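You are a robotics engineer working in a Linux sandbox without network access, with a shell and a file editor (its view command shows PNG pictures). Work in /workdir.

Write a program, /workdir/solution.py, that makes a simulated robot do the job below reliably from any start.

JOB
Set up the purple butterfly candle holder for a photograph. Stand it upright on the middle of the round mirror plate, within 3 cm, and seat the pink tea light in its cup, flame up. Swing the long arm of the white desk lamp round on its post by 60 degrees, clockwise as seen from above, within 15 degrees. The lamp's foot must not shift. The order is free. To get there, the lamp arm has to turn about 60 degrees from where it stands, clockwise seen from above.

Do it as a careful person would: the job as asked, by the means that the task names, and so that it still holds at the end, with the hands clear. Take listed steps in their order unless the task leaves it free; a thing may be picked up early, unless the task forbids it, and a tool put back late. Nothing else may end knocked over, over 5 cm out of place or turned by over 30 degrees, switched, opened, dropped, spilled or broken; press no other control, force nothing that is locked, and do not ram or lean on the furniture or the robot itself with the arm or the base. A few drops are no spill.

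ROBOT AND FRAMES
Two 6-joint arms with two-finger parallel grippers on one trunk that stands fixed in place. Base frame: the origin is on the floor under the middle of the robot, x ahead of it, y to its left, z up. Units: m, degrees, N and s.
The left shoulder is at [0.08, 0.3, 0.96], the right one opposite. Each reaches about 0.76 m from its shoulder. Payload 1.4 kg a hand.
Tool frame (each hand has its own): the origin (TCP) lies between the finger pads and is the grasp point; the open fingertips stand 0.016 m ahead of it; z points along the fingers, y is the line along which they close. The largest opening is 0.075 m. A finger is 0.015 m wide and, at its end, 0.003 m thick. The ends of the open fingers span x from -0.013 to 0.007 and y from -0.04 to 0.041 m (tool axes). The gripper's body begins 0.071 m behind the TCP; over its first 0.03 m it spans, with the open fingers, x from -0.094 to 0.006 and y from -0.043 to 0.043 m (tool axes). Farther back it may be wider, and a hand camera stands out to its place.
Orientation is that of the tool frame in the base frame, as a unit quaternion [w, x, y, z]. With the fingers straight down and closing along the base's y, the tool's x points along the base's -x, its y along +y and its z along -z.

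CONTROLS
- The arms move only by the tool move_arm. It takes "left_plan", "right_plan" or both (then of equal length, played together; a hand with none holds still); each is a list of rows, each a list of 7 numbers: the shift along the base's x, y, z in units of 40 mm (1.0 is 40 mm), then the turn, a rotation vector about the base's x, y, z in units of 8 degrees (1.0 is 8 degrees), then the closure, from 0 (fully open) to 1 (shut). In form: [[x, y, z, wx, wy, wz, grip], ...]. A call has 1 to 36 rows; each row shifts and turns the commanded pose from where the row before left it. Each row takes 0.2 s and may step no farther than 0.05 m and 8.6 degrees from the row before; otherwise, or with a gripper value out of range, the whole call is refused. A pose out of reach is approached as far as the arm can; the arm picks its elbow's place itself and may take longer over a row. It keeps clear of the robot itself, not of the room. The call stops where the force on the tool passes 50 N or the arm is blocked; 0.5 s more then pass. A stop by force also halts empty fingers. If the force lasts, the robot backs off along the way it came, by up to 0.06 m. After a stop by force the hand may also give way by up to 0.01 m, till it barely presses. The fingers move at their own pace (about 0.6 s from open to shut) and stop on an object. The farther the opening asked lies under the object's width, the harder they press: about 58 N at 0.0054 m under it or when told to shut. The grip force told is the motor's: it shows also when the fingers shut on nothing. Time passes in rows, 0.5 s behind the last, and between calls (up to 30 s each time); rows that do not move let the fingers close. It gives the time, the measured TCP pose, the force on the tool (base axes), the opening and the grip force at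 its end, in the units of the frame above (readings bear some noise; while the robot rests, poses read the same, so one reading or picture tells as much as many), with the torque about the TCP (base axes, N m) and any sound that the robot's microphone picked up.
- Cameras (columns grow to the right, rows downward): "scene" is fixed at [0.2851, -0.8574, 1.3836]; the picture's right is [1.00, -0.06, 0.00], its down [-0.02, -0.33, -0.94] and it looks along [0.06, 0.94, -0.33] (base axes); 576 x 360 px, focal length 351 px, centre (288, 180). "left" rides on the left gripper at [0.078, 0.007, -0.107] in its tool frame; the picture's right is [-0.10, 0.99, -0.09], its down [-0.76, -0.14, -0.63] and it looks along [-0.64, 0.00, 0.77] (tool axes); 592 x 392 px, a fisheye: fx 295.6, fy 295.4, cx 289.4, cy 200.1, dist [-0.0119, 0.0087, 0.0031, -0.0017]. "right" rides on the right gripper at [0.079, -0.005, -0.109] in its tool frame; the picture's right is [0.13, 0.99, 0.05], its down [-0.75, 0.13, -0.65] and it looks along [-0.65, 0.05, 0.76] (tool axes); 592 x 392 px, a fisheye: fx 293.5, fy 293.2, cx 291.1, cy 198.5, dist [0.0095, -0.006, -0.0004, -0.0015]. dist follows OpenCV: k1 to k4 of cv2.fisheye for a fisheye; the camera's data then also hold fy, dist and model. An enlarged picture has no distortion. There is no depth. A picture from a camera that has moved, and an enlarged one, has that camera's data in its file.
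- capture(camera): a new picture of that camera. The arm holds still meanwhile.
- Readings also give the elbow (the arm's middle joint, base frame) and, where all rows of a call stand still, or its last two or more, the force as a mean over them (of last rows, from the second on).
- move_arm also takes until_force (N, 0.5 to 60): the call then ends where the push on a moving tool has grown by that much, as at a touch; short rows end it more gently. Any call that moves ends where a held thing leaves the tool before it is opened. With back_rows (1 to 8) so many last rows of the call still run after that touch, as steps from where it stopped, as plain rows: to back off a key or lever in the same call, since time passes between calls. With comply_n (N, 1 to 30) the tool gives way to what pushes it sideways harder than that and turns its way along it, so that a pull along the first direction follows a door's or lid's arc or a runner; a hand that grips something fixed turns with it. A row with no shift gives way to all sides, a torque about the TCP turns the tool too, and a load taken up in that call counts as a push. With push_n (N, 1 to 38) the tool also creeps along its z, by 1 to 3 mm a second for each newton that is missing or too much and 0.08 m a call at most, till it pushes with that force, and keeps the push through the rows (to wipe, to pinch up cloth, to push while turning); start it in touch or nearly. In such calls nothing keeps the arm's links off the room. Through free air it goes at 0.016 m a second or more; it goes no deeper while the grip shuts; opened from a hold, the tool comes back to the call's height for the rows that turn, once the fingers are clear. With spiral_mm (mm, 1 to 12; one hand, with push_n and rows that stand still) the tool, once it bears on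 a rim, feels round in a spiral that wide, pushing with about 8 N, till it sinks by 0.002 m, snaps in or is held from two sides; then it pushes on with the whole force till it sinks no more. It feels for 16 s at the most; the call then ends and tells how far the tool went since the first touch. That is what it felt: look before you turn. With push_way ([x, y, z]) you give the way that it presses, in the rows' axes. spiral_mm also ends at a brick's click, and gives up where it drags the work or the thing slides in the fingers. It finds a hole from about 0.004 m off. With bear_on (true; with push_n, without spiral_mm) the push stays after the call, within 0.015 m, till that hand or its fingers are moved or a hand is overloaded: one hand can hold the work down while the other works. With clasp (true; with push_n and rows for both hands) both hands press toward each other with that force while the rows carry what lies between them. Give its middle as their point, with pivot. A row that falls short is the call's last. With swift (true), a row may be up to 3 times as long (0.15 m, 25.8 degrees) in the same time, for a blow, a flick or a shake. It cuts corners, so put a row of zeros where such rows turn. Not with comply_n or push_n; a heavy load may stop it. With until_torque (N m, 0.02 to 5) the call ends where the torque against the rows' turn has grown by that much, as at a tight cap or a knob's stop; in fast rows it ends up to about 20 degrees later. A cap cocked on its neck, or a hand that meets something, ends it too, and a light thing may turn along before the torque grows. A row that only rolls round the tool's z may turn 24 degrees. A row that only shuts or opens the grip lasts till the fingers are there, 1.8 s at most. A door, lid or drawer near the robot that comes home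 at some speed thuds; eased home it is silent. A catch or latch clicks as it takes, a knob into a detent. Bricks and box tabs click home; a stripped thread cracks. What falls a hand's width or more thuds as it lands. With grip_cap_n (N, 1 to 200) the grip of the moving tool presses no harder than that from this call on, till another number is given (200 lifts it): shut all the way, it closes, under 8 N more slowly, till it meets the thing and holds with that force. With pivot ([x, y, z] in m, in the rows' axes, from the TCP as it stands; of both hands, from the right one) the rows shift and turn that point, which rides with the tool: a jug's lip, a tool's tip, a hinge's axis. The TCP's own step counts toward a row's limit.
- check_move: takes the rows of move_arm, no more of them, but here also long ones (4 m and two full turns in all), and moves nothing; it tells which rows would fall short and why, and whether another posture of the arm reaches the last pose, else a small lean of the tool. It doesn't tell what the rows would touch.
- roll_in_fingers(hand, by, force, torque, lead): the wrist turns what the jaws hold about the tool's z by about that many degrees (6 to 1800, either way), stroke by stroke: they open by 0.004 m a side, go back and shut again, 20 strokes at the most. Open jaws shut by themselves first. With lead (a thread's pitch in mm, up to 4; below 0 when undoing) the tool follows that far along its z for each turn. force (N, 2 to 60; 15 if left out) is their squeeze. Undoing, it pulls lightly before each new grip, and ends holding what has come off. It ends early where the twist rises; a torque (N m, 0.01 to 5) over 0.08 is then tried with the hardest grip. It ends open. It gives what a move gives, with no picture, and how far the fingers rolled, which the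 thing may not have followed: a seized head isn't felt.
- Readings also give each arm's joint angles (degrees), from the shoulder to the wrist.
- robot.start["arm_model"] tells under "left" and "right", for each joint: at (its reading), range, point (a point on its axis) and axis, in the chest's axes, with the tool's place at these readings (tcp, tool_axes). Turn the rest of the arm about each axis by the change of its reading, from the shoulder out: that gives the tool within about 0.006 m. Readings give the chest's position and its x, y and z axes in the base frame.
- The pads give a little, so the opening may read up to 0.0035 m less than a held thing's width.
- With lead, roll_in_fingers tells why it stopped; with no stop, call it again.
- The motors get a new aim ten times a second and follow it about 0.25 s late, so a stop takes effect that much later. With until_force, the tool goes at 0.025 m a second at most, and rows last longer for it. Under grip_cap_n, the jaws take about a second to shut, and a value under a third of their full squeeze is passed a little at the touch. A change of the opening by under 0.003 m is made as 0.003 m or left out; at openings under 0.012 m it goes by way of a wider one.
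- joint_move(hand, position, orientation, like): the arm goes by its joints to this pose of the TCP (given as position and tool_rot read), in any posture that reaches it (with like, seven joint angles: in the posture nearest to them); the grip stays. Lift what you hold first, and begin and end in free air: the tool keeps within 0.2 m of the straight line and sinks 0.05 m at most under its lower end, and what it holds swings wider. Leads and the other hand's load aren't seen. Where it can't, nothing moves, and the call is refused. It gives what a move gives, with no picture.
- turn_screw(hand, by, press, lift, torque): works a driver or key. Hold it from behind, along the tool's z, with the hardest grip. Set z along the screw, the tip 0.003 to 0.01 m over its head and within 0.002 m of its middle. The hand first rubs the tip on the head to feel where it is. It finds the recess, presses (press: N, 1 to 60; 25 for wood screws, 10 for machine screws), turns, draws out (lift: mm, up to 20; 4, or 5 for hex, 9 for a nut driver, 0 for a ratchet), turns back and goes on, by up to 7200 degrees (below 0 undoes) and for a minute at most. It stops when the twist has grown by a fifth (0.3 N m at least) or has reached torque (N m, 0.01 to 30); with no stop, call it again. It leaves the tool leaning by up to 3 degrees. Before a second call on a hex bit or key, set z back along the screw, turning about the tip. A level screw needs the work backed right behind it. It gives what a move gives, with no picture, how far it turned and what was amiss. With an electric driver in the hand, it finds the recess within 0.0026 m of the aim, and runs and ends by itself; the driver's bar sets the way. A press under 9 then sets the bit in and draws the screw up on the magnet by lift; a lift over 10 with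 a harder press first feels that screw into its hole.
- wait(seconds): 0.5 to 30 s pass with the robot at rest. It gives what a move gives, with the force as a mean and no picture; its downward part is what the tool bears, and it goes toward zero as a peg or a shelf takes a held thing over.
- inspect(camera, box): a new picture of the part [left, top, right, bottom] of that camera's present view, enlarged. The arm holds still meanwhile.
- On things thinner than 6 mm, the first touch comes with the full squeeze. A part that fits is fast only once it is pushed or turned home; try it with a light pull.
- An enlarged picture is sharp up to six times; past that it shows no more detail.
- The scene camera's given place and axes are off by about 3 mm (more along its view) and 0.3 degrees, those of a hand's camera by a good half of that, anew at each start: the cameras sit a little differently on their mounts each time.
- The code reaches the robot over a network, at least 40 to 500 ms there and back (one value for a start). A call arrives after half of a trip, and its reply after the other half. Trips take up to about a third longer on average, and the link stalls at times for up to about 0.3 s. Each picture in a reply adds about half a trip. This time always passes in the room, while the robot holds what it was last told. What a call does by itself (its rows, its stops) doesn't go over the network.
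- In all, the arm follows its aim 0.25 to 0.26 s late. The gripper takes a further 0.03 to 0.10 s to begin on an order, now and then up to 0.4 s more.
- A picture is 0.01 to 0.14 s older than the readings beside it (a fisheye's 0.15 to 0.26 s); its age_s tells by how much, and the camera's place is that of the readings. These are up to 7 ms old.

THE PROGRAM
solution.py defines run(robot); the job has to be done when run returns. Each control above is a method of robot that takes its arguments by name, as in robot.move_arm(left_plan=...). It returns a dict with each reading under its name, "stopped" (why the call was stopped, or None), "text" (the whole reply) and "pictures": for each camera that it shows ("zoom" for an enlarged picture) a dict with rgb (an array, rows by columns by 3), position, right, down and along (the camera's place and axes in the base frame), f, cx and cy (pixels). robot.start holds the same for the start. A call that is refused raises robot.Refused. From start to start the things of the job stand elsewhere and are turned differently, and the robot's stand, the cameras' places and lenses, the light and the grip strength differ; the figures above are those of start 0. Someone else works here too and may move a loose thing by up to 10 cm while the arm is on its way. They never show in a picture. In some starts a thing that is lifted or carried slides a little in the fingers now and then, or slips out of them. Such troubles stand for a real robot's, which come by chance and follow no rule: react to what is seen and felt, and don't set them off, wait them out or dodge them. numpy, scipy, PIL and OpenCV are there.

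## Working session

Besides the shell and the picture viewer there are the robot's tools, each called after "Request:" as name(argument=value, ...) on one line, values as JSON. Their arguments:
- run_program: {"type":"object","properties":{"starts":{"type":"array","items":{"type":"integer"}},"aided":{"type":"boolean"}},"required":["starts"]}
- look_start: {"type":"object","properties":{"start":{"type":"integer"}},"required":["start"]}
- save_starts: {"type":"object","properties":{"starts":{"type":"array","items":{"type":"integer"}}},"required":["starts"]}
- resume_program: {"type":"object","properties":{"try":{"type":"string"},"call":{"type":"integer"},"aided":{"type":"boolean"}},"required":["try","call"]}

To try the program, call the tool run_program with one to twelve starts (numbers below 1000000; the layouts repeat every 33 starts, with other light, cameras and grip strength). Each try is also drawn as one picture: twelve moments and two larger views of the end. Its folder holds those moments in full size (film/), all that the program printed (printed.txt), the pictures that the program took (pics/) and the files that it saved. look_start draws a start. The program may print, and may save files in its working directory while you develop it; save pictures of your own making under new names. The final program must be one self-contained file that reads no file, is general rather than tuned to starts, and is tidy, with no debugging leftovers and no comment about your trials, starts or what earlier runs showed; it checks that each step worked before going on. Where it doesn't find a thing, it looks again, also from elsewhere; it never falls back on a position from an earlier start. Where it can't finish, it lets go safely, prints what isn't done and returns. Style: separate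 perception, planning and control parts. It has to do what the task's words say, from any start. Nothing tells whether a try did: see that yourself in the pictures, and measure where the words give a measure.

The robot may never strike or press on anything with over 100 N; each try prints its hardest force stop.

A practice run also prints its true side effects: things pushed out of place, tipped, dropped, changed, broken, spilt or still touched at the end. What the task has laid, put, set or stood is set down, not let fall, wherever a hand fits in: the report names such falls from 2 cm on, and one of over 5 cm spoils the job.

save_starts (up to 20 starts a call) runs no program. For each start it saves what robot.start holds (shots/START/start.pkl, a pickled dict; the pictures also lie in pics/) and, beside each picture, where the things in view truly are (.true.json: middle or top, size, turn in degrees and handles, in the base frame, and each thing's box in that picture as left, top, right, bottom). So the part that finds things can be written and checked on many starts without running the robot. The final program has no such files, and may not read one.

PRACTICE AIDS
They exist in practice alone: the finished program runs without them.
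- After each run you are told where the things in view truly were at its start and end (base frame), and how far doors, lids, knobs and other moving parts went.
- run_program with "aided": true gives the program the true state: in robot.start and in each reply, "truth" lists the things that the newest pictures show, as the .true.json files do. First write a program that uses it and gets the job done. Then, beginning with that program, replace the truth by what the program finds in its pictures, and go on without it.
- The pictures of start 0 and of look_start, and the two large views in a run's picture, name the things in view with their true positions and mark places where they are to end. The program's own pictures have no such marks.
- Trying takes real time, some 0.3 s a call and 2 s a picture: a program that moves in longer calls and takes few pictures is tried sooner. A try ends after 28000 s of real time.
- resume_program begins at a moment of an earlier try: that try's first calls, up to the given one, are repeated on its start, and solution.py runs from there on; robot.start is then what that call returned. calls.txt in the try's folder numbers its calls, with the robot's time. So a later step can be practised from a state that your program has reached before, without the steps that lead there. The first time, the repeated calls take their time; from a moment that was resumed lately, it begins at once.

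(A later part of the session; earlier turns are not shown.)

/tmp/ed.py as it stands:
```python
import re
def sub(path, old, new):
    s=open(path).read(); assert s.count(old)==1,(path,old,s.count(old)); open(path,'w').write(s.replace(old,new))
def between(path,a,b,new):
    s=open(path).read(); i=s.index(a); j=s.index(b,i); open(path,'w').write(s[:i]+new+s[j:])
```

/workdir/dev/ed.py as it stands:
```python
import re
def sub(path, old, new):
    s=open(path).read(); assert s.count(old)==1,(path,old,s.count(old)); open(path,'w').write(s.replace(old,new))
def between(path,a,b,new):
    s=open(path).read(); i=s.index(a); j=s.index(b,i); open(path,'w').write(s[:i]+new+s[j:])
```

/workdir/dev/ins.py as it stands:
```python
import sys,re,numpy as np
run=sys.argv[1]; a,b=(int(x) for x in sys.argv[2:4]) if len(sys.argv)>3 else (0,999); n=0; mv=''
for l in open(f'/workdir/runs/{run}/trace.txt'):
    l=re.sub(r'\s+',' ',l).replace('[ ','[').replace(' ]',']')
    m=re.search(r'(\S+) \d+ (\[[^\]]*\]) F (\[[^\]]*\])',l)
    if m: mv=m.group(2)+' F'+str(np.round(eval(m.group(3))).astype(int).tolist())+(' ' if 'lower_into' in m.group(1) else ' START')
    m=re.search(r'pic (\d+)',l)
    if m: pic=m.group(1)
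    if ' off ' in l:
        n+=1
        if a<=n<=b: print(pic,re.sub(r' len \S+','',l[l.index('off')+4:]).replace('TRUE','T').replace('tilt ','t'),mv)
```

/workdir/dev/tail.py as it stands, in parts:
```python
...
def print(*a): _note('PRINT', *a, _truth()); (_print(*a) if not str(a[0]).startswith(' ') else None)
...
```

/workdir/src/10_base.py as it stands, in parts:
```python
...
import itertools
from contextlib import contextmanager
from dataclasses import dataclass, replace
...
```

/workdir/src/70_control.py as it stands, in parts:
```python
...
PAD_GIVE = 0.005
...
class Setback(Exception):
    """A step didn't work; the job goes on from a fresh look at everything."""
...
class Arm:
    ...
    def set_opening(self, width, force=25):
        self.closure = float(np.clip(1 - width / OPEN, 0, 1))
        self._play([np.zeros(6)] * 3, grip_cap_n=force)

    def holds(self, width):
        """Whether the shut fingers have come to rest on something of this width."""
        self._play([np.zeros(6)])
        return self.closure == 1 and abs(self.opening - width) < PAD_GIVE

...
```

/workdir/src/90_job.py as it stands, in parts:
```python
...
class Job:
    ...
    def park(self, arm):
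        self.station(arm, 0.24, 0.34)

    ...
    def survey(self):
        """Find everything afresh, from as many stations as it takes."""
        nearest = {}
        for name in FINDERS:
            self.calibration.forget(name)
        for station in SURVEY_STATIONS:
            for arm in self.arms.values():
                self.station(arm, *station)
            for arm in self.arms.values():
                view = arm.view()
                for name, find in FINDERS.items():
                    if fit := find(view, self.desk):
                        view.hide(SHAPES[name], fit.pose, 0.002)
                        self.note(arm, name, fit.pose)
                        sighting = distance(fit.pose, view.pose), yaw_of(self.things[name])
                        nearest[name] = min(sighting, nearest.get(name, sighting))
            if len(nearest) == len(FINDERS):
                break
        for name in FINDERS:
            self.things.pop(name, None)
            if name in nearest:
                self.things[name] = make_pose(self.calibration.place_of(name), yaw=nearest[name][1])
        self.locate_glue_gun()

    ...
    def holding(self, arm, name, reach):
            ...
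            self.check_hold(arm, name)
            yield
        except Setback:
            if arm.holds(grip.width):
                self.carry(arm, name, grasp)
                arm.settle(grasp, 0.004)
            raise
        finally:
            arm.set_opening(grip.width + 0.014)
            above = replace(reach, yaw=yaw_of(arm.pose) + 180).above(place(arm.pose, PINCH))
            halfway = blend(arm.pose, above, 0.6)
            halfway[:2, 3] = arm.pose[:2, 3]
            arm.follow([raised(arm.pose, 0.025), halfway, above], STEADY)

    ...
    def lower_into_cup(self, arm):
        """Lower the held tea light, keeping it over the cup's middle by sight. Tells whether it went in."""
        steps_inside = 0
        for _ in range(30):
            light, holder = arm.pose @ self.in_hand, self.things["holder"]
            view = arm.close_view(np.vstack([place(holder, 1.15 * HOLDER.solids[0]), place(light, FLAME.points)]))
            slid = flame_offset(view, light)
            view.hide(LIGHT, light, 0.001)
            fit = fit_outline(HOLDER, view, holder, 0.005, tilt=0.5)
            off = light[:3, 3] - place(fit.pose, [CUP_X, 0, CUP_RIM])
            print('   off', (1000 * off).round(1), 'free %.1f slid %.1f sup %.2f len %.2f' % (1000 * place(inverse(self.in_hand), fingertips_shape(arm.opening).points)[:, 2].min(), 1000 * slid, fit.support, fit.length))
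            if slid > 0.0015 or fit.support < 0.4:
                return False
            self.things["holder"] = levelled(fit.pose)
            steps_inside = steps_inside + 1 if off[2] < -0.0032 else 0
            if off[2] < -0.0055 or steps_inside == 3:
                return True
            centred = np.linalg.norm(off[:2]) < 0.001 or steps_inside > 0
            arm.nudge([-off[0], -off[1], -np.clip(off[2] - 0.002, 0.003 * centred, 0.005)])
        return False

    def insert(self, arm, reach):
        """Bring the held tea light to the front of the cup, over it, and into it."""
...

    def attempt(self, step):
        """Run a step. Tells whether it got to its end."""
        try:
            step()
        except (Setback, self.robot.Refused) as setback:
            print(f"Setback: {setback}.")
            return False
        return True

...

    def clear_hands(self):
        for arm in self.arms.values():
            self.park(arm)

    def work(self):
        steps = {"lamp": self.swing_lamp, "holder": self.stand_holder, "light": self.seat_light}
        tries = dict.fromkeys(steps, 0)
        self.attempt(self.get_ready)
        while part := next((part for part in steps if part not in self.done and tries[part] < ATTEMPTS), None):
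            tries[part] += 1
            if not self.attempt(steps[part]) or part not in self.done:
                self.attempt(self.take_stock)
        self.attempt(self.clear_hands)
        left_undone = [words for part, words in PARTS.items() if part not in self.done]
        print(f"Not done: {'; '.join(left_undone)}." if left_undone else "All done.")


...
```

```bash
cd /workdir && cat src/35_search.py src/50_kin.py; cat dev/tail.py
```

```text
def best_fit(fits, support, length):
    good = [fit for fit in fits if fit.support >= support and fit.length >= length]
    return max(good, key=lambda fit: fit.support * fit.length, default=None)


def track_holder(view, guesses, reach=0.008):
    fits = [fit_outline(HOLDER, view, guess, reach) for guess in guesses]
    return best_fit([fit for fit in fits if overlap(HOLDER, fit.pose, view) > 0.45], 0.5, 0.12)


def find_holder(view, z):
    """Search a view for the holder standing at about height z."""
    guesses = []
    for spot, patch in coloured_patches(view, HOLDER.hue, z + 0.03, (0.0012, 0.06))[:2]:
        starts = [slide_onto(HOLDER, make_pose([*spot[:2], z], yaw=yaw), view, patch) for yaw in range(0, 360, 15)]
        guesses += [guess for _, guess in sorted(starts, key=lambda start: -start[0])[:3]]
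    return track_holder(view, guesses)


def track_light(view, guesses):
    body = replace(LIGHT, details=())
    fits = [fit_outline(LIGHT, view, fit_outline(body, view, guess, 0.005, tilt=0.5).pose, 0.002) for guess in guesses]
    return best_fit([fit for fit in fits if overlap(LIGHT, fit.pose, view) > 0.6], 0.5, 0.08)


def find_light(view, z):
    """Search a view for the tea light standing at about height z."""
    patches = coloured_patches(view, LIGHT.hue, z + LIGHT_HEIGHT, (0.0004, 0.004))[:3]
    return track_light(view, [slide_onto(LIGHT, make_pose([*spot[:2], z]), view, patch)[1] for spot, patch in patches])


def flame_offset(view, light):
    """How far to the side the flame is seen from where it would be, were the tea light at this pose."""
    fit = fit_outline(FLAME, view, light, 0.003, tilt=0.0, lift=0.0)
    return distance(fit.pose, light) if fit.support > 0.4 else np.inf


def is_seated(view, seat):
    """Whether the tea light fills its seat, with its flame where it belongs."""
    return overlap(SEATED_LIGHT, seat, view) > 0.7 and flame_offset(view, seat) < 0.003


class EdgeField:
    """Tells how clearly a view shows an edge at a place and in a direction, give or take `blur` pixels."""

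    def __init__(self, view, blur):
        self.view = view
        across, down = np.gradient(view.colour, axis=(1, 0))
        uu, uv, vv = (cv2.GaussianBlur((a * b).sum(axis=2), (0, 0), blur)
                      for a, b in ((across, across), (across, down), (down, down)))
        self.field = ~view.hidden * (vv - uu - 2j * uv) / (uu + vv + 3 * np.median(uu + vv) + 1)
        self.field[[0, -1]] = self.field[:, [0, -1]] = 0

    def along(self, pixels, directions):
        directions = directions[..., 0] + 1j * directions[..., 1]
        return (self.view.lookup(self.field, pixels) * directions.conj() / (directions + 1e-12)).real

    def score_lines(self, places, points, tangents):
        """The mean edge score of line elements that are shifted to each of the places."""
        points = places[..., None, :] + points
        pixels = self.view.project(points)
        return self.along(pixels, self.view.project(points + 0.001 * tangents) - pixels).mean(axis=-1)

    def score_ring(self, places, radius, z):
        points = ring(radius, z, count=32)
        return self.score_lines(places, points, np.cross(UP, points) / radius)

    def score_post(self, places):
        heights = np.linspace(0.03, ARM_HEIGHT, 12)[:, None] * UP
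        beside = POST_RADIUS * unit(np.cross(UP, places - self.view.position))
        return sum(self.score_lines(places + side * beside, heights, UP) for side in (1, -1)) / 2

    def score_poses(self, shape, guess, poses):
        """The summed edge score of a shape's outline at each of many poses near a guess."""
        points, _, normals = contour(shape, guess, self.view)
        return self.along(self.view.project(place_each(poses, points)), normals[:, ::-1] * [1, -1]).sum(axis=1)


def desk_grid(xs, ys, z, spacing):
    x, y = np.meshgrid(np.arange(*xs, spacing), np.arange(*ys, spacing))
    return np.dstack([x, y, np.full_like(x, z)])


def best_places(places, scores, count, apart=0.02):
    found = []
    for _ in range(count):
        found.append(places[np.unravel_index(np.argmax(scores), scores.shape)])
        scores = np.where(np.linalg.norm(places - found[-1], axis=-1) < apart, -np.inf, scores)
    return found


def track_mirror(view, guesses, support=0.55):
    return best_fit([fit_outline(MIRROR, view, guess, tilt=2, lift=0.01) for guess in guesses], support, 0.16)


def find_mirror(view, z):
    """Search a hand's view for the mirror's round rim on the desk at height z."""
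    places = desk_grid((0.1, 0.7), (-0.6, 0.6), z, 0.004)
    field = EdgeField(view, np.clip(0.002 * view.focal[0] / (view.position[2] - z), 1, 4))
    spots = best_places(places, field.score_ring(places, MIRROR_RADIUS, MIRROR_HEIGHT), 4)
    return track_mirror(view, [make_pose(spot) for spot in spots], support=0.72)


def spot_lamp(view, z):
    """The likeliest place of the lamp's post and foot on the desk at height z, as a pose."""
    field = EdgeField(view, 1.2)
    places = desk_grid((0.35, 1.15), (-0.85, 0.85), z, 0.006)
    scores = field.score_post(places) + field.score_ring(places, FOOT_RADIUS, FOOT_HEIGHT / 2)
    return make_pose(best_places(places, scores, 1)[0])


def measure_lamp(view, rough, tilt):
    """Measure the lamp in a view of all of it, trying its arm all round and its foot near the rough place."""
    field = EdgeField(view, 2.0)
    away = unit((rough[:3, 3] - view.position) * [1, 1, 0])
    shifts = box(np.linspace(-0.06, 0.06, 13), (-0.003, 0, 0.003), np.linspace(-0.012, 0.012, 9))
    shifts = np.array([make_pose(shift) for shift in shifts @ [away, np.cross(UP, away), UP]])
    guesses = []
    for yaw in range(0, 360, 4):
        guess = turned(rough, yaw)
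        scores = field.score_poses(LAMP, guess, shifts @ guess)
        guesses.append((scores.max(), shifts[scores.argmax()] @ guess))
    guesses.sort(key=lambda guess: -guess[0])
    return best_fit([fit_outline(LAMP, view, guess, 0.005, tilt, 0.004) for _, guess in guesses[:10]], 0.6, 0.9)


def track_lamp(view, guess):
    """Measure the lamp in a view from below its head, trying many poses that are scattered round the guess."""
    scatter = np.random.default_rng(0).normal(size=(4000, 6)) * [0.015, 0.015, 0.015, 2.5, 2.5, 3.5]
    changes = np.tile(np.eye(4), (len(scatter), 1, 1))
    changes[:, :3, 3], changes[:, :3, :3] = scatter[:, :3], Rotation.from_rotvec(scatter[:, 3:], degrees=True).as_matrix()
    head = make_pose(HEAD.mean(axis=0))
    poses = guess @ head @ changes @ inverse(head)
    scores = EdgeField(view, 5.0).score_poses(LAMP, guess, poses)
    fits = [fit_outline(LAMP_FROM_BELOW, view, pose, 0.008, tilt=2.0) for pose in poses[np.argsort(-scores)[:16]]]
    return best_fit([fit for fit in fits if distance(fit.pose @ head, guess @ head) < 0.05 and tilt_of(fit.pose) < 8], 0.6, 0.6)


def find_glue_gun(views, z):
    """The glue gun, by the gap that its foot leaves in its pale yellow mat, or None."""
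    spacing = 0.005
    places = desk_grid((0.2, 1.0), (-0.8, 0.8), z, spacing)
    total, count = 0.0, 0.2
    for view in views:
        pixels = view.project(places)
        red, green, blue = cv2.split(sample(cv2.GaussianBlur(view.colour, (0, 0), 1.0), pixels))
        yellow = (np.minimum(red, green) - blue - np.abs(red - green)) / (green + 20) * (red < 1.07 * green)
        weight = (view.shows(pixels) & (green > 60)) / ((places - view.position) ** 2).sum(axis=2)
        total, count = total + weight * np.clip(yellow / 0.07, 0, 1), count + weight
    window = desk_grid((-0.22, 0.221), (-0.22, 0.221), 0, spacing)
    best, gun = 0.2, None
    for yaw in range(0, 360, 3):
        local = window @ turn([0, 0, yaw])
        outside = (np.abs(place(inverse(MAT), local))[..., :2] - MAT_HALF_SIZE).max(axis=2)
        foot = (np.abs(local[..., :2]) < GUN_FOOT_HALF_SIZE).all(axis=2)
        inner, border = (outside < 0) & ~foot, (outside >= 0) & (outside < 0.03) | foot
        scores = cv2.filter2D(total / count, -1, inner / inner.sum() - border / border.sum(), borderType=cv2.BORDER_CONSTANT)
        if scores.max() > best:
            best, gun = scores.max(), make_pose(best_places(places, scores, 1)[0], yaw=yaw)
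    return gun


def camera_shift(view, tool, opening):
    """How far a hand's camera sits from its given place, in tool axes, judged by where it sees the fingertips."""
    fit = fit_outline(fingertips_shape(opening), view, tool, reach=0.006, tilt=0.0, lift=0.05)
    return -place(inverse(tool), fit.pose[:3, 3]) if fit.support > 0.4 else np.zeros(3)


class Calibration:
    """How far the arms' joints stand from their readings, with the desk's height and the places of the things.

    A Kalman filter on two facts: what stands on the desk is level, and it is in one place from wherever it is seen.
    """
    SLOTS = {"left": range(6), "right": range(6, 12), "holder": (13, 14, 12), "mirror": (15, 16, 12), "light": (17, 18, 12)}
    ROUGHNESS = {"holder": 1.0, "mirror": 2.0, "light": 2.0}

    def __init__(self, kinematics, readings):
        self.kinematics = kinematics
        self.state = np.r_[np.zeros(12), readings["left"][2, 3] - 0.12, np.zeros(6)]
        self.doubt = np.diag(np.square(2 * [1.0, 1.5, 1.5, 2.0, 2.0, 2.0] + [0.05] + 6 * [1.0]))
        for arm, reading in readings.items():
            self._update(self._slopes(arm, reading, reading[:3, 3])[:3], np.zeros(3), 0.006 ** 2 * np.eye(3))

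    @property
    def desk(self):
        return self.state[12]

    def place_of(self, name):
        return self.state.take(self.SLOTS[name])

    def forget(self, name):
        for slot in self.SLOTS[name][:2]:
            self.doubt[slot] = self.doubt[:, slot] = np.eye(len(self.state))[slot]

    def _slopes(self, arm, reading, point):
        """How the state shifts a point that rides with the hand (three rows) and tips it (two rows)."""
        pivots, axes = self.kinematics[arm].joint_axes(reading)
        slopes = np.zeros((5, len(self.state)))
        slopes[:, self.SLOTS[arm]] = np.c_[np.radians(np.cross(axes, point - pivots)), axes[:, :2]].T
        return slopes

    def _update(self, slopes, error, noise):
        gain = self.doubt @ slopes.T @ np.linalg.inv(slopes @ self.doubt @ slopes.T + noise)
        self.state = self.state - gain @ error
        self.doubt = self.doubt - gain @ slopes @ self.doubt

    def learn(self, arm, reading, name, seen):
        """Take in a thing that a hand's camera sees on the desk, and give its pose as it appears afterwards."""
        hand = self.true_pose(arm, reading)
        slopes = self._slopes(arm, reading, seen[:3, 3])
        slopes[:3, self.SLOTS[name]] = -np.eye(3)
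        error = np.r_[seen[:3, 3] - self.place_of(name), np.degrees(np.cross(UP, seen[:3, 2]))[:2]]
        sight = seen[:3, 3] - place(hand, HAND_CAMERA)
        away, roughness = np.linalg.norm(sight), self.ROUGHNESS[name]
        noise = np.diag(np.square(3 * [0.001 + 0.008 * away] + 2 * [roughness * (0.4 + 3 * away)]))
        noise[:3, :3] += np.outer(sight, sight) * (roughness * (0.003 + 0.025 * away)) ** 2
        if error @ np.linalg.solve(slopes @ self.doubt @ slopes.T + noise, error) > 20:
            self.forget(name)
            noise *= 4
        self._update(slopes, error, noise)
        return self.true_pose(arm, reading) @ inverse(hand) @ seen

    def true_pose(self, arm, reading):
        error = np.eye(4)
        for pivot, axis, offset in zip(*self.kinematics[arm].joint_axes(reading), self.state[self.SLOTS[arm]]):
            rotation = turn(offset * axis)
            error = error @ make_pose(pivot - rotation @ pivot, rotation)
        return error @ reading

    def reading_at(self, arm, pose):
        reading = pose
        for _ in range(3):
            reading = reading @ inverse(self.true_pose(arm, reading)) @ pose
        return reading


# ======================================================================================
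# Planning
# ======================================================================================

REAL_JOINTS = [0, 1, 3, 4, 5, 6]
FINGERS_DOWN = np.diag([-1.0, 1.0, -1.0])


def hand_rotation(yaw, lean):
    """Fingers down with the camera behind them, seen along `yaw`; `lean` tips the wrist ahead, away from the camera."""
    return turn([0, 0, yaw]) @ turn([0, lean, 0]) @ FINGERS_DOWN


class Kinematics:
    """Closed-form inverse kinematics: an upright axis, three parallel ones, and two that cross in the wrist."""

    def __init__(self, model, chest):
        points = place(chest, np.array(model["point"])[REAL_JOINTS])
        axes = np.array(model["axis"])[REAL_JOINTS] @ chest[:3, :3].T
        tool = chest @ make_pose(model["tcp"], np.array(model["tool_axes"]).T)
        wrist = points[4] + axes[4] * ((points[5] - points[4]) @ axes[4])
        self.base = np.r_[points[0, :2], points[1, 2]]
        chain = [self.base, points[1], points[2], points[3], wrist]
        self.lengths = np.linalg.norm(np.diff(chain, axis=0), axis=1)
        self.wrist = place(inverse(tool), wrist)
        self.limits = np.array(model["range"])[REAL_JOINTS].T
        side, along = unit(np.cross(UP, wrist - self.base)), tool[:3, 2]
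        self.signs = np.sign([axes[0] @ UP, *(-axes[1:4] @ side), np.cross(axes[4], along) @ side, axes[5] @ along])
        self.zero = np.zeros(6)
        self.zero = np.array(model["at"])[REAL_JOINTS] - self.solve([tool])[0][0]

    def solve(self, poses):
        """For each pose: the joint angles, the joints' places, and how far inside the joint limits it lies."""
        poses = np.asarray(poses)
        offset, upper, fore, link = self.lengths
        along = poses[:, :3, 2]
        wrist = poses[:, :3, 3] + poses[:, :3, :3] @ self.wrist
        out = unit((wrist - self.base) * [1, 1, 0])
        side = np.cross(UP, out)
        sideways = (along * side).sum(axis=1)
        ahead = unit(along - sideways[:, None] * side)
        shoulder, knuckle = self.base + offset * out, wrist - link * ahead

        def elevation(v):
            return np.arctan2(v[:, 2], (v * out).sum(axis=1))

        span = np.linalg.norm(knuckle - shoulder, axis=1)
        raised = elevation(knuckle - shoulder) + np.arccos(
            np.clip((upper ** 2 + span ** 2 - fore ** 2) / (2 * upper * span), -1, 1))
        elbow = shoulder + upper * (np.cos(raised)[:, None] * out + np.sin(raised)[:, None] * UP)
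        forearm, hinge = elevation(knuckle - elbow), np.cross(side, ahead)
        roll = np.arctan2(-(hinge * poses[:, :3, 1]).sum(axis=1), (hinge * poses[:, :3, 0]).sum(axis=1))
        angles = np.c_[np.arctan2(out[:, 1], out[:, 0]), raised, forearm - raised, elevation(ahead) - forearm,
                       np.arcsin(np.clip(sideways, -1, 1)), roll]
        angles = self.zero + self.signs * np.degrees(angles)
        slack = np.minimum(angles - self.limits[0], self.limits[1] - angles).min(axis=1)
        slack = np.minimum(slack, 400 * (upper + fore - span))
        return angles, np.stack([shoulder, elbow, knuckle, wrist], axis=1), slack

    def joint_axes(self, pose):
        """A point on each joint's axis, and its direction."""
        shoulder, elbow, knuckle, wrist = self.solve([pose])[1][0]
        side = unit(np.cross(UP, wrist - self.base))
        return (np.array([self.base, shoulder, elbow, knuckle, wrist, wrist]),
                np.array([UP, side, side, side, unit(np.cross(side, wrist - knuckle)), pose[:3, 2]]))




# ---- development logging
import pickle, sys, traceback, time
np.set_printoptions(suppress=True, linewidth=200, precision=3)
_LOG = []; _TXT = []; _S = dict(truth={}, clock=0, job=None)
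def _note(*a): _TXT.append('%5.0f ' % _S['clock'] + ' '.join(str(x) for x in a))
def _pp(p): return '%s yaw %.1f tilt %.1f' % ((1000 * p[:3, 3]).round(1), yaw_of(p), tilt_of(p))
class _Proxy:
    def __init__(self, robot): self._r = robot; self.start = robot.start; self.Refused = robot.Refused; self._last = robot.start; self._n = 0
    def __getattr__(self, name):
        def call(**k):
            r = getattr(self._r, name)(**k); self._n += 1
            _S['clock'] = r.get('clock', _S['clock'])
            for t in r.get('truth') or []: _S['truth'] = {**_S['truth'], t['name']: t}
            if 'left_position' in r: self._last = r
            who = '>'.join(f.name for f in traceback.extract_stack()[:-1] if f.filename == __file__ and f.name[0] != '_' and f.name not in ('run', 'work', 'call', 'wrapped'))
            if name == 'move_arm':
                h = 'left' if 'left_plan' in k else 'right'
                extra = [l for l in r['text'].splitlines() if not l.startswith(('left_', 'right_', 'clock', 'chest', 'left joints', 'right joints'))]
                _note('#%d' % self._n, h[0], who, len(k[h + '_plan']), np.round(r[h + '_position'], 4) * 1000, 'F', r[h + '_contact_force'], 'w', r[h + '_width'], r[h + '_grasp_force'], r['stopped'] or '', *extra)
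            for cam, pic in (r.get('pictures') or {}).items():
                pic['index'] = len(_LOG); _note('#%d' % self._n, 'pic', len(_LOG), k, who)
                _LOG.append(dict(cam=k.get('camera'), tag=who, box=k.get('box'), pic=pic, read={a: b for a, b in self._last.items() if a not in ('pictures', 'text', 'truth')}, truth=_S['truth'], calls=[]))
            return r
        return call
_init = View.__init__
def _vinit(self, picture): _init(self, picture); self.index = picture.get('index')
View.__init__ = _vinit
def _wrap(name):
    fn = globals()[name]
    def wrapped(view, *a, **k):
        _S['depth'] = _S.get('depth', 0) + 1; t = time.time()
        try: r = fn(view, *a, **k)
        finally: _S['depth'] -= 1
        if _S['depth'] == 0:
            _note('    ', name, view.index, '%.1fs' % (time.time() - t), 'None' if r is None else '%s sup %.2f len %.2f' % (_pp(r.pose), r.support, r.length) if isinstance(r, Fit) else _pp(r) if np.shape(r) == (4, 4) else r)
            ok = lambda x: not isinstance(x, Shape)
            _LOG[view.index]['calls'].append(dict(name=name, pose=view.pose.copy(), hidden=np.packbits(view.hidden), args=[x for x in a if ok(x)], kw={n: x for n, x in k.items() if ok(x)}, result=r.pose if isinstance(r, Fit) else r))
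        return r
    globals()[name] = wrapped
    for table in (FINDERS, TRACKERS):
        for key in table:
            if table[key] is fn: table[key] = wrapped
for _n in [n for n in list(globals()) if n.startswith(('track_', 'find_', 'spot_', 'measure_', 'camera_shift', 'is_seated')) and n not in ('find_glue_gun', 'find_edges')]: _wrap(_n)
def _wrap2(name):
    fn = globals()[name]
    def wrapped(*a, **k):
        r = fn(*a, **k); _note('    ', name, _pp(r) if np.shape(r) == (4, 4) else '%s lean %d yaws %.0f %.0f hover %d cost %.1f goal %s' % (r.arm, r.pick.lean, r.pick.yaw, r.put.yaw, r.pick.hover_lean, r.cost, _pp(r.goal)) if isinstance(r, Transfer) else r); return r
    globals()[name] = wrapped
for _n in ('plan_holder', 'plan_light', 'plan_handover', 'plan_sweep', 'find_glue_gun'): _wrap2(_n)
_print = print
def _truth():
    T = _S['truth']
    if 'pink battery tea light' not in T or 'plain holder cup' not in T: return ''
    l = T['pink battery tea light']; return 'TRUE %s tilt %s' % ((1000 * (np.array(l['centre']) - T['plain holder cup']['top']) - [0, 0, 18.6 + 14]).round(1), l.get('tilt'))
def print(*a): _note('PRINT', *a, _truth()); (_print(*a) if not str(a[0]).startswith(' ') else None)
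_run = run
def run(robot):
    try: _run(_Proxy(robot))
    except Exception: print(traceback.format_exc()[-700:])
    finally:
        pickle.dump(_LOG, open('log.pkl', 'wb')); open('trace.txt', 'w').write('\n'.join(_TXT).replace('np.float64', '') + '\n')
```

```bash
cd /workdir && cat src/55_plan.py; python dev/ins.py 022_start25 0 100
```

```text
def hand_pose(point, yaw, lean, tool_point=(0, 0, 0)):
    """The pose at which a point of the tool lies on a point of the room."""
    return make_pose(point, hand_rotation(yaw, lean)) @ make_pose(np.negative(tool_point))


MARGIN = 0.035
TOO_TIGHT, IMPOSSIBLE = 3.5, 1000.0

# Each thing's room, as boxes in its own frame: their low and high corners.
BOUNDS = {
    "platform": [((-0.2, -0.43, -0.163), (0.165, 0.43, -0.097))],
    "holder": [((-0.045, -0.025, 0), (-0.02, 0.025, 0.095)), ((-0.024, -0.063, 0.04), (-0.003, 0.063, 0.107)),
               ((-0.03, -0.042, 0), (-0.012, 0.042, 0.04)), ((-0.012, -0.019, 0), (0.028, 0.019, CUP_RIM))],
    "light": [((-0.015, -0.015, 0), (0.015, 0.015, LIGHT_HEIGHT)), ((-0.003, -0.003, 0), (0.003, 0.003, FLAME_TIP))],
    "lamp": [((0, -0.03, ARM_HEIGHT - 0.02), (HEAD_END, 0.03, ARM_HEIGHT + 0.02))],
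    "glue gun": [((-0.054, -0.023, 0), (0.098, 0.023, 0.135)), ((-0.092, -0.012, 0.1), (-0.054, 0.012, 0.12))],
}


def gap_to_box(low, high, points):
    beyond = np.maximum(low - points, points - high)
    return np.linalg.norm(np.maximum(beyond, 0), axis=-1) + np.minimum(beyond.max(axis=-1), 0)


def crowding(gap, weight=16.0):
    return weight * np.clip(1 - gap / MARGIN, 0, 1) ** 3 + IMPOSSIBLE * (gap < 0) * (1 - gap / 0.01)


# Balls (x, y, z, radius) that cover a hand, in its tool frame.
HAND_BALLS = np.array(
    [(x, side * y, z, radius) for side in (1, -1) for x, y, z, radius in (
        (0, 0.031, 0.01, 0.007), (-0.01, 0.031, -0.01, 0.014), (-0.016, 0.032, -0.04, 0.022),
        (-0.05, 0.034, -0.055, 0.02), (-0.08, 0.036, -0.07, 0.018), (-0.016, 0.034, -0.08, 0.022))]
    + [(-0.044, 0, -0.11, 0.04), (-0.044, 0, -0.16, 0.036), (0.087, 0, -0.118, 0.019), (0.04, 0, -0.125, 0.012)])
# Balls that cover a carried thing, in its own frame.
LOADS = {"holder": np.array([(0, 0, 0.02, 0.042), (-0.012, 0.04, 0.08, 0.03), (-0.012, -0.04, 0.08, 0.03)]),
         "light": np.array([(0, 0, 0.02, 0.02)])}


def body_balls(poses, joints, load=()):
    """Centres and radii of balls that cover the hand, its load and the forearm, for each pose."""
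    _, elbow, knuckle, wrist = np.moveaxis(joints, 1, 0)
    motor = wrist + 0.045 * unit(np.cross(wrist - knuckle, np.cross(UP, wrist - joints[:, 0])))
    links = [motor, wrist] + [knuckle + part * (elbow - knuckle) for part in np.linspace(0, 1, 5)]
    balls = np.vstack([HAND_BALLS, *load])
    return (np.concatenate([place_each(poses, balls[:, :3]), np.stack(links, axis=1)], axis=1),
            np.r_[balls[:, 3], np.full(len(links), 0.042)])


@dataclass
class Space:
    """Judges poses and ways of one arm among the things and the other arm."""
    kinematics: Kinematics
    things: dict
    other_arm: tuple = None  # its balls' centres and radii
    load: np.ndarray = ()    # balls in the tool frame

    def without(self, *names):
        return replace(self, things={name: pose for name, pose in self.things.items() if name not in names})

    def carrying(self, name, in_hand):
        return replace(self.without(name), load=np.c_[place(in_hand, LOADS[name][:, :3]), LOADS[name][:, 3]])

    def cost(self, poses):
        """For each pose: 0 with room all round, growing as that gets tight, over IMPOSSIBLE where there is none."""
        poses = np.asarray(poses)
        _, joints, slack = self.kinematics.solve(poses)
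        centres, radii = body_balls(poses, joints, self.load)
        cost = crowding((slack - 3) / 300, weight=3.0)
        for name in self.things.keys() & BOUNDS:
            local = place(inverse(self.things[name]), centres)
            cost += crowding(np.min([gap_to_box(*corners, local) - radii for corners in BOUNDS[name]], axis=(0, 2)))
        if self.other_arm:
            apart = cdist(centres.reshape(-1, 3), self.other_arm[0][0]) - self.other_arm[1]
            cost += crowding((apart.min(axis=1).reshape(len(poses), -1) - radii).min(axis=1))
        return cost

    def _coordinates(self, pose):
        yaw, sway, lean = Rotation.from_matrix(pose[:3, :3] @ FINGERS_DOWN).as_euler("ZXY", degrees=True)
        outward = bearing(pose[:3, 3] - self.kinematics.base)
        return np.r_[pose[:3, 3], outward + wrap(yaw - outward), sway, lean]

    @staticmethod
    def _poses(coordinates):
        poses = np.tile(np.eye(4), (len(coordinates), 1, 1))
        poses[:, :3, :3] = Rotation.from_euler("ZXY", coordinates[:, 3:], degrees=True).as_matrix() @ FINGERS_DOWN
        poses[:, :3, 3] = coordinates[:, :3]
        return poses

    def route(self, start, goal, level=False):
        """The poses on the straight way from start to goal, bent as little as will do, and the worst one's cost."""
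        ends = np.array([self._coordinates(start), self._coordinates(goal)])
        count = int(np.clip(max(distance(start, goal) / 0.015, np.abs(ends[1] - ends[0])[3:].max() / 6), 10, 30))
        along = np.linspace(0, 1, count + 1)[1:, None]
        straight = ends[0] + along * (ends[1] - ends[0])
        bumps = np.hstack([np.interp(along, [0, 0.3, 0.7, 1], peak) for peak in ([0, 1, 0, 0], [0, 0, 1, 0])])
        freedom = np.array([0.06, 0.06, 0, 30, 0, 0] if level else [0.06, 0.06, 0.05, 30, 0, 15])

        def ways(bends):
            coordinates = straight + bumps @ (bends * freedom)
            coordinates[..., 2] = np.maximum(coordinates[..., 2], ends[:, 2].min())
            return self._poses(coordinates.reshape(-1, 6))

        good_enough = min(self.cost([start, goal]).max(), 1.5) + 0.2
        bend, random = np.zeros((2, 6)), np.random.default_rng(0)
        for spread in (1.2, 1.0, 0.7, 0.5, 0.3, 0.2):
            if not bend.any() and self.cost(ways(bend)).max() <= good_enough:
                break
            bends = bend + spread * random.normal(size=(60, 2, 6)) * np.linspace(0, 1, 60)[:, None, None] ** 0.5
            costs = self.cost(ways(bends)).reshape(len(bends), -1)
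            bend = bends[np.argmin(costs.max(axis=1) + costs.mean(axis=1) + 0.05 * (bends ** 2).sum(axis=(1, 2)))]
        return list(ways(bend)), self.cost(ways(bend)).max()

    def _overhead(self, pose):
        options = self._poses(self._coordinates(pose) + [(0, 0, 0.11, 0, 0, lean) for lean in (0, -12, -24, -36)])
        return options[np.argmin(self.cost(options))]

    def carrying_route(self, start, goal):
        """A level way, on which a load can't fall far; where that is too tight, one over the top of things."""
        way, cost = self.route(start, goal, level=True)
        if cost > max(TOO_TIGHT, 1 + self.cost([start, goal]).max()):
            stops = [start, self._overhead(start), self._overhead(goal), goal]
            legs, costs = zip(*(self.route(*ends) for ends in zip(stops, stops[1:])))
            if max(costs) < cost:
                return sum(legs, []), max(costs) + 2 * TOO_TIGHT
        return way, cost


@dataclass
class Grip:
    """How a thing is taken: by the two sides of a round wall, from above."""
    point: tuple  # in the thing's frame; the pads' PINCH comes to lie on it
    width: float
    lift: float   # how high over the desk it is carried


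PINCH = (-0.002, 0, 0.009)
GRIPS = {"holder": Grip((CUP_X, 0, 0.0125), 2 * CUP_RADIUS, 0.03), "light": Grip((0, 0, 0.0155), 2 * LIGHT_RADIUS, 0.036)}
HOVER_HEIGHT, HOVER_LEANS = 0.13, (0, -12, -24)
BEFORE_CUP = 0.05  # the tea light is brought to this far in front of the cup


@dataclass
class Reach:
    """A hand's attitude at a point where it takes or puts a thing, and on its way there from above."""
    yaw: float
    lean: float
    hover_lean: float
    cost: float = 0.0

    def at(self, point):
        return hand_pose(point, self.yaw, self.lean, PINCH)

    def above(self, point):
        """Higher than the holder's wings, with the point in the camera's view."""
        return hand_pose(point + HOVER_HEIGHT * UP - (0.015 - self.hover_lean / 500) * heading(self.yaw),
                         self.yaw, self.hover_lean, PINCH)


def plan_reach(space, point, yaws, lean, before=0.0):
    """The best attitude at a point that is come to from `before` it. `yaws` maps yaws to how unwelcome they are."""
    if not yaws:
        return Reach(0, lean, 0, IMPOSSIBLE)
    options = [Reach(yaw, lean, hover_lean, dislike - hover_lean / 100)
               for (yaw, dislike), hover_lean in itertools.product(yaws.items(), HOVER_LEANS)]
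    poses = [[option.at(point), option.at(point + 0.04 * UP), option.at(point + before + 0.025 * UP), option.above(point)]
             for option in options]
    for option, cost in zip(options, space.cost(np.vstack(poses)).reshape(len(options), -1).max(axis=1)):
        option.cost += cost
    return min(options, key=lambda option: option.cost)


def yaws_at_cup(holder, lean):
    """The yaws at which a hand passes the holder's wings; the more it leans away from them, the more there are."""
    room = 1.3 * (lean + 4)
    return {yaw_of(holder) + skew: 2 * ((abs(skew) + 2) / room) ** 2 for skew in range(-20, 21, 5) if abs(skew) < room}


ANY_YAW = {yaw: (yaw / 120) ** 2 for yaw in range(-180, 180, 15)}
LEANS = (12, 5, -2, -8)


@dataclass
class Transfer:
    """Which arm takes a thing to a goal pose, and the hand's attitudes at both ends."""
    arm: str
    pick: Reach
    put: Reach
    goal: np.ndarray
    cost: float


def transfers(spaces, name, goals, into=None):
    """The ways of taking a thing to one of the goals, each a pose and a cost; `into` is the holder, if it is the goal."""
    grip, options = GRIPS[name], []
    for (arm, space), lean in itertools.product(spaces.items(), LEANS):
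        thing = space.things[name]
        start = place(thing, grip.point)
        pick = plan_reach(space.without(name), start, yaws_at_cup(thing, lean) if name == "holder" else ANY_YAW, lean)
        for goal, dislike in goals if pick.cost < IMPOSSIBLE else []:
            end = place(goal, grip.point)
            if into is None:
                put = plan_reach(space.without(name), end, {pick.yaw + yaw_of(goal) - yaw_of(thing): 0}, lean)
            else:
                put = plan_reach(space.without(name, "holder"), end, yaws_at_cup(into, lean), lean, BEFORE_CUP * into[:3, 0])
            stretch = np.linalg.norm([start, end] - space.kinematics.base, axis=1).sum()
            cost = pick.cost + put.cost + dislike + stretch + (1 - lean / LEANS[0]) ** 2
            options.append(Transfer(arm, pick, put, goal, cost))
    return sorted(options, key=lambda option: option.cost)


def best_transfer(spaces, name, goals, into=None):
    """The best of the transfers with the way between their ends counted in, or None."""
    best, limit = None, IMPOSSIBLE
    for option in transfers(spaces, name, goals, into):
        if option.cost >= limit:
            break
        space, grip = spaces[option.arm], GRIPS[name]
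        grasp = option.pick.at(place(space.things[name], grip.point))
        end = option.put.at(place(option.goal, grip.point) + (0 if into is None else BEFORE_CUP * into[:3, 0]))
        end[2, 3] = grasp[2, 3]
        loaded = space.carrying(name, inverse(grasp) @ space.things[name])
        option.cost += loaded.carrying_route(raised(grasp, grip.lift), raised(end, grip.lift))[1]
        if option.cost < limit:
            best, limit = option, option.cost
    return best


def seat_of(holder):
    return holder @ make_pose([CUP_X, 0, CUP_FLOOR])


def plan_light(spaces, things):
    return best_transfer(spaces, "light", [(seat_of(things["holder"]), 0)], things["holder"])


def plan_holder(spaces, things):
    """Take the holder onto the mirror, turned so that an arm can well bring the tea light afterwards."""
    goals = []
    for yaw in range(-60, 106, 15):
        goal = make_pose(things["mirror"][:3, 3] + MIRROR_HEIGHT * UP, yaw=yaw)
        dislike, later = (yaw / 90) ** 2, {**things, "holder": goal}
        if "light" in things and any(option.cost < IMPOSSIBLE for option in transfers(spaces, "holder", [(goal, 0)])):
            sequel = plan_light({arm: replace(space, things=later) for arm, space in spaces.items()}, later)
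            dislike += sequel.cost if sequel else 30
        goals.append((goal, dislike))
    return best_transfer(spaces, "holder", goals)


def plan_look_into_cup(spaces, holder):
    """The arm and the attitude with which a hand best hovers over the holder's cup."""
    options = []
    for (arm, space), skew, lean in itertools.product(spaces.items(), range(-180, 180, 15), HOVER_LEANS):
        reach = Reach(yaw_of(holder) + skew, 0, lean)
        cost = space.without("holder").cost([reach.above(place(holder, GRIPS["holder"].point))])[0]
        options.append((cost + abs(skew) / 30 - lean / 20, arm, reach))
    return min(options, key=lambda option: option[0])[1:]


def plan_handover(spaces, things, name):
    """Take a thing to a free spot of the desk that both arms reach."""
    others = [things[other][:2, 3] for other in ("holder", "mirror", "light") if other in things and other != name]
    spots = desk_grid((0.26, 0.35), (-0.12, 0.13), things["mirror"][2, 3], 0.04).reshape(-1, 3)
    return best_transfer(spaces, name, [(make_pose(spot, yaw=yaw_of(things[name])), (spot[1] / 0.08) ** 2 + 10 * spot[0])
                                        for spot in spots if cdist([spot[:2]], others).min() > 0.115])


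FORK = (-0.022, 0, -0.036)  # where the end of the lamp's head lies when the open fingers straddle it
FORK_PLAY = np.degrees((OPEN / 2 - HEAD_HALF_WIDTH) / HEAD_END)
LOOK_GAP, ENTRY_GAP = 0.1, 0.066


@dataclass
class Sweep:
    """How an arm's open fingers stand to the lamp's head, and how far they take it round."""
    arm: str
    base: np.ndarray
    lean: float
    skew: float  # how far the hand may turn from the head's line toward the arm's own
    angle: float

    def hand(self, lamp, gap=0.0):
        """The hand astride the head, level with the edge that it pushes, or drawn back from there by a gap."""
        point, inward = place(lamp, [HEAD_END, 0, ARM_HEIGHT + 0.01 * np.sign(self.angle)]), yaw_of(lamp) + 180
        yaw = inward + np.clip(wrap(bearing(point - self.base) - inward) / 2, -self.skew, self.skew)
        return hand_pose(point + gap * lamp[:3, 0], yaw, self.lean, FORK)


def plan_sweep(spaces, lamp, angle):
    """Choose an arm and attitude that take the lamp's arm round by this angle, or else by a part of it."""
    steps = np.linspace(0, angle, 21)
    options = []
    for (arm, space), lean, skew in itertools.product(spaces.items(), (-90, -105, -75, -120), (0, 10, 20)):
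        sweep = Sweep(arm, space.kinematics.base, lean, skew, angle)
        poses = [sweep.hand(turned(lamp, step), gap) for step in steps for gap in (-0.015, LOOK_GAP)]
        costs = np.maximum.accumulate(space.without("lamp").cost(poses).reshape(len(steps), -1).max(axis=1))
        for last, dislike in ((20, 0), (12, 2), (9, 3), (6, 4), (3, 5)):
            options.append((10 * costs[last] + dislike + abs(lean + 90) / 20 + (skew / 15) ** 2,
                            replace(sweep, angle=steps[last])))
    cost, sweep = min(options, key=lambda option: option[0])
    return sweep if cost < IMPOSSIBLE else None


28 [-2.9 -1.7 8.] free 7.5 slid 0.8 sup 0.73 T [-2. -1. 6.4] t2  [321.3 -57.7 816.2] F[3, 4, -1] START
29 [1.6 0.4 4.6] free 7.5 slid 1.0 sup 0.76 T [2. 1. 3.4] t0  [325.2 -56.3 812.6] F[2, 4, -1] 
30 [1.1 0.1 3.5] free 7.5 slid 0.8 sup 0.76 T [1. 1. 2.4] t0  [324.6 -56.3 811.2] F[2, 3, -1] 
31 [0.3 -0.5 1.5] free 7.5 slid 1.0 sup 0.74 T [1. 0. 0.4] t0  [323.2 -56.5 809.5] F[2, 3, 0] 
32 [1.6 0.4 0.4] free 7.5 slid 1.0 sup 0.73 T [1. 0. -1.6] t0  [323.9 -55.9 807.9] F[3, 4, 0] 
33 [1.4 0.4 0.3] free 7.5 slid 0.9 sup 0.76 T [1. 1. -0.6] t0  [322.3 -57.5 807.9] F[3, 3, 0] 
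34 [1.3 0. 0.3] free 7.5 slid 0.6 sup 0.76 T [2. 1. -0.6] t0  [321.7 -58.2 808.] F[1, 1, 0] 
35 [-0.1 -0.9 -0.5] free 7.5 slid 0.9 sup 0.72 T [0. 0. -1.6] t0  [320.2 -59.1 807.3] F[3, 2, -1] 
36 [-0.6 0.5 -1.2] free 7.5 slid 0.7 sup 0.76 T [0. 1. -2.6] t0  [319.8 -57.8 806.5] F[0, -2, 1] 
37 [0.7 1. -2.7] free 7.5 slid 1.1 sup 0.76 T [1. 1. -4.6] t0  [321.2 -56.9 804.5] F[4, 3, 2] 
38 [0.5 1.1 -2.7] free 7.5 slid 1.1 sup 0.73 T [0. 1. -4.6] t0  [319.6 -58.4 804.6] F[2, 3, 2] 
39 [0.3 1. -2.6] free 7.5 slid 1.0 sup 0.75 T [0. 1. -3.6] t0  [319.6 -59.1 804.8] F[3, 1, 2] 
40 [0.4 1. -2.6] free 7.5 slid 1.0 sup 0.75 T [0. 1. -4.6] t0  [319.9 -59.3 804.7] F[3, 2, 1] 
41 [0.4 0.7 -2.5] free 7.5 slid 0.8 sup 0.77 T [1. 1. -3.6] t0  [318.7 -61.7 804.7] F[-2, -1, 1] 
42 [0.1 0.9 -2.6] free 7.5 slid 0.8 sup 0.77 T [1. 1. -3.6] t0  [318.3 -61.4 804.5] F[1, 2, 2] 
43 [0.5 0.6 -2.5] free 7.5 slid 0.7 sup 0.72 T [0. 2. -3.6] t0  [318.3 -62.6 804.4] F[3, 3, 4] 
44 [-0.1 0.6 -3.5] free 7.5 slid 1.3 sup 0.73 T [0. 1. -3.6] t1  [317.8 -63.5 803.3] F[3, 4, 6] 
45 [0.4 0.2 -3.5] free 7.5 slid 1.5 sup 0.77 T [0. 1. -3.6] t2  [317.6 -65. 803.] F[3, 4, 5] 
46 [-0. 0.4 -3.9] free 7.5 slid 2.1 sup 0.72 T [0. 1. -4.6] t4  [317. -65.3 802.2] F[1, 1, 7] 
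50 [-9.6 0.9 8.9] free 8.4 slid 1.0 sup 0.71 T [-9. 1. 6.4] t2  [307.9 -63.5 818.6] F[2, 4, -1] START
51 [0.2 -0.2 4.2] free 8.4 slid 0.9 sup 0.73 T [0. 0. 2.4] t1  [317.4 -65. 813.6] F[1, 2, -1] 
52 [1.4 0.9 1.] free 8.4 slid 1.1 sup 0.73 T [1. 1. -1.6] t2  [318.1 -64.2 810.3] F[2, 3, 0] 
53 [0.8 -0.3 0.9] free 8.4 slid 0.9 sup 0.75 T [1. 0. -1.6] t2  [317. -65.8 810.2] F[0, 2, -1] 
54 [1. 0.6 0.1] free 8.4 slid 2.1 sup 0.72 T [1. 0. -2.6] t2  [316.9 -64.8 809.2] F[5, 5, -1] 
58 [-9.8 -0.6 8.6] free 10.2 slid 0.3 sup 0.59 T [-10. 0. 8.4] t3  [307.8 -65.3 820.3] F[3, 5, -1] START
59 [0.5 -0. 4.6] free 10.2 slid 0.5 sup 0.75 T [1. 1. 4.4] t1  [317.2 -65.2 816.1] F[1, 2, -1] 
60 [1.8 1.3 3.] free 10.2 slid 0.2 sup 0.71 T [1. 2. 2.4] t0  [318. -63.9 814.4] F[1, 3, -1] 
61 [0.1 -0.5 0.] free 10.2 slid 0.3 sup 0.75 T [0. 0. -0.6] t1  [316.2 -65.6 811.5] F[2, 3, -1] 
62 [1.1 0.4 -0.5] free 10.2 slid 0.2 sup 0.73 T [1. 1. -0.6] t0  [316.6 -64.2 810.8] F[2, 3, -1] 
63 [-0.1 -0.6 -2.] free 10.2 slid 0.4 sup 0.74 T [0. 0. -2.6] t0  [315.6 -65.2 809.3] F[3, 3, 0] 
64 [0.7 0.2 -3.5] free 10.2 slid 0.3 sup 0.72 T [0. 0. -3.6] t0  [316.1 -64.4 807.8] F[3, 3, -1] 
65 [0.4 -0.5 -5.9] free 10.2 slid 0.2 sup 0.75 T [0. 0. -5.6] t0  [315.6 -65. 805.5] F[1, 2, 0] 
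```

```bash
cd /workdir && cat dev/ins.py; cat dev/res.py; for r in runs/022_* runs/021_* runs/020_*; do python dev/ins.py $(basename $r) 0 200 | python -c "
import sys,re,numpy as np
d=[]
for l in sys.stdin:
    m=re.findall(r'\[([^\]]*)\]',l)
    try:
        a=np.array(m[0].split(),float); t=np.array(m[1].split(),float)
        if a[2]<3: d.append(a-t)
    except Exception as e: pass
d=np.array(d); print('$r',len(d),d.mean(0).round(1) if len(d) else '',d[:,2].min().round(1) if len(d) else '', d[:,2].max().round(1) if len(d) else '')
"; done
```

```text
import sys,re,numpy as np
run=sys.argv[1]; a,b=(int(x) for x in sys.argv[2:4]) if len(sys.argv)>3 else (0,999); n=0; mv=''
for l in open(f'/workdir/runs/{run}/trace.txt'):
    l=re.sub(r'\s+',' ',l).replace('[ ','[').replace(' ]',']')
    m=re.search(r'(\S+) \d+ (\[[^\]]*\]) F (\[[^\]]*\])',l)
    if m: mv=m.group(2)+' F'+str(np.round(eval(m.group(3))).astype(int).tolist())+(' ' if 'lower_into' in m.group(1) else ' START')
    m=re.search(r'pic (\d+)',l)
    if m: pic=m.group(1)
    if ' off ' in l:
        n+=1
        if a<=n<=b: print(pic,re.sub(r' len \S+','',l[l.index('off')+4:]).replace('TRUE','T').replace('tilt ','t'),mv)
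"""summary of runs: python dev/res.py 018"""
import glob,sys,pickle,re,numpy as np
for pre in sys.argv[1:]:
  for d in sorted(glob.glob(f'/workdir/runs/{pre}_*'),key=lambda d:int(d.split('start')[1])):
    t=open(d+'/trace.txt').read(); L=pickle.load(open(d+'/log.pkl','rb')); o=d.split('/')[-1]
    A=[e['truth']['lamp arm'] for e in L if 'lamp arm' in e['truth']]
    if A:
        T=L[-1]['truth']; g=lambda n:np.array(T[n].get('centre',T[n].get('top')))
        fo=lambda a:np.degrees(np.arctan2(*(np.array(a['handles'][0])-a['pivot'])[1::-1]))%360-a['now']
        o+=' lamp %.0f foot %.0fmm %.1fdeg H-M %.0f L-C %s'%(A[-1]['now']-50,1000*np.linalg.norm(np.subtract(A[-1]['pivot'],A[0]['pivot'])),fo(A[-1])-fo(A[0]),1000*np.linalg.norm((g('plain butterfly candle holder')-g('mirror candle plate'))[:2]),(1000*(g('pink battery tea light')-g('plain holder cup'))).round())
    F=[np.linalg.norm(eval(m)) for m in re.findall(r' F (\[[^\]]*\])',t)]
    print(o,'steps',t.count(' off '),'Fmax %.0f'%max(F),'oor',t.count('hand out of reach'),'None:',' '.join(re.findall(r'((?:track|measure)_\w+ \d+) \S+ None',t)),*re.findall(r'seat (\[[^\]]*\] \d+\.\d)',t))
runs/022_start1 6 [-0.2  0.3 -1.1] -1.5 -0.8
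runs/022_start13 14 [ 0.2  0.7 -0.3] -0.7 0.2
runs/022_start14 7 [-0.  -0.3 -0. ] -0.5 0.7
runs/022_start16 8 [ 0.5 -0.4 -1.3] -2.0 -0.7
runs/022_start19 13 [-0.2  0.5 -0.8] -1.2 -0.2
runs/022_start2 5 [ 0.4 -0.3 -0.9] -1.4 -0.7
runs/022_start21 4 [ 0.7  0.6 -1. ] -1.3 -0.5
runs/022_start23 7 [ 0.5 -0.4 -0.7] -1.0 -0.4
runs/022_start25 24 [ 0.  -0.3  1.1] -0.3 2.7
runs/022_start30 3 [ 0.9 -0.1 -0.3] -0.5 0.0
runs/021_start2 0   
runs/021_start3 0   
runs/020_start1 0   
runs/020_start2 0   
runs/020_start3 0   
```

```bash
cd /workdir && cat > /tmp/e.py <<'EOF'
import sys; sys.path.insert(0,'dev')
from ed import *
sub('src/90_job.py',"centred = np.linalg.norm(off[:2]) < 0.001 or steps_inside > 0","centred = np.linalg.norm(off[:2]) < 0.001 or off[2] < -0.002")
sub('src/70_control.py','''    def holds(self, width):''','''    def let_go(self, width):
        """Open the fingers to this width, even if a stop comes between."""
        for _ in range(3):
            with suppress(Setback):
                self.set_opening(width)
            if self.opening > width - PAD_GIVE:
                return
        raise Setback(f"the {self.name} hand doesn't open")

    def holds(self, width):''')
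sub('src/10_base.py',"import contextmanager","import contextmanager, suppress")
sub('src/90_job.py',"arm.set_opening(grip.width + 0.014)","arm.let_go(grip.width + 0.014)")
sub('src/90_job.py','''    def clear_hands(self):
        for arm in self.arms.values():
            self.park(arm)

''','')
sub('src/90_job.py','''        self.attempt(self.clear_hands)
''','''        for arm in self.arms.values():
            self.attempt(self.park, arm)
''')
sub('src/90_job.py','''    def attempt(self, step):''','''    def attempt(self, step, *arguments):''')
sub('src/90_job.py','''            step()
''','''            step(*arguments)
''')
s=open('src/50_kin.py').read().replace('raised','upper_arm'); open('src/50_kin.py','w').write(s)
EOF
python /tmp/e.py && ./build.sh && awk 'length>120 {print FILENAME": "FNR": "length}' src/*.py; python -c "
for l in (17,20,22,26,28,31,10,11,12,18,24): print(l+33*4, end=' ')"
```

```text
src/20_shapes.py: 66: 121
src/20_shapes.py: 90: 122
src/20_shapes.py: 98: 123
src/30_perception.py: 177: 123
src/35_search.py: 131: 122
src/35_search.py: 136: 128
src/35_search.py: 157: 125
src/35_search.py: 174: 124
src/55_plan.py: 138: 122
src/55_plan.py: 166: 122
src/55_plan.py: 194: 122
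src/55_plan.py: 205: 125
src/55_plan.py: 264: 121
src/90_job.py: 37: 127
src/90_job.py: 63: 122
src/90_job.py: 286: 128
src/90_job.py: 326: 219
149 152 154 158 160 163 142 143 144 150 156 
```

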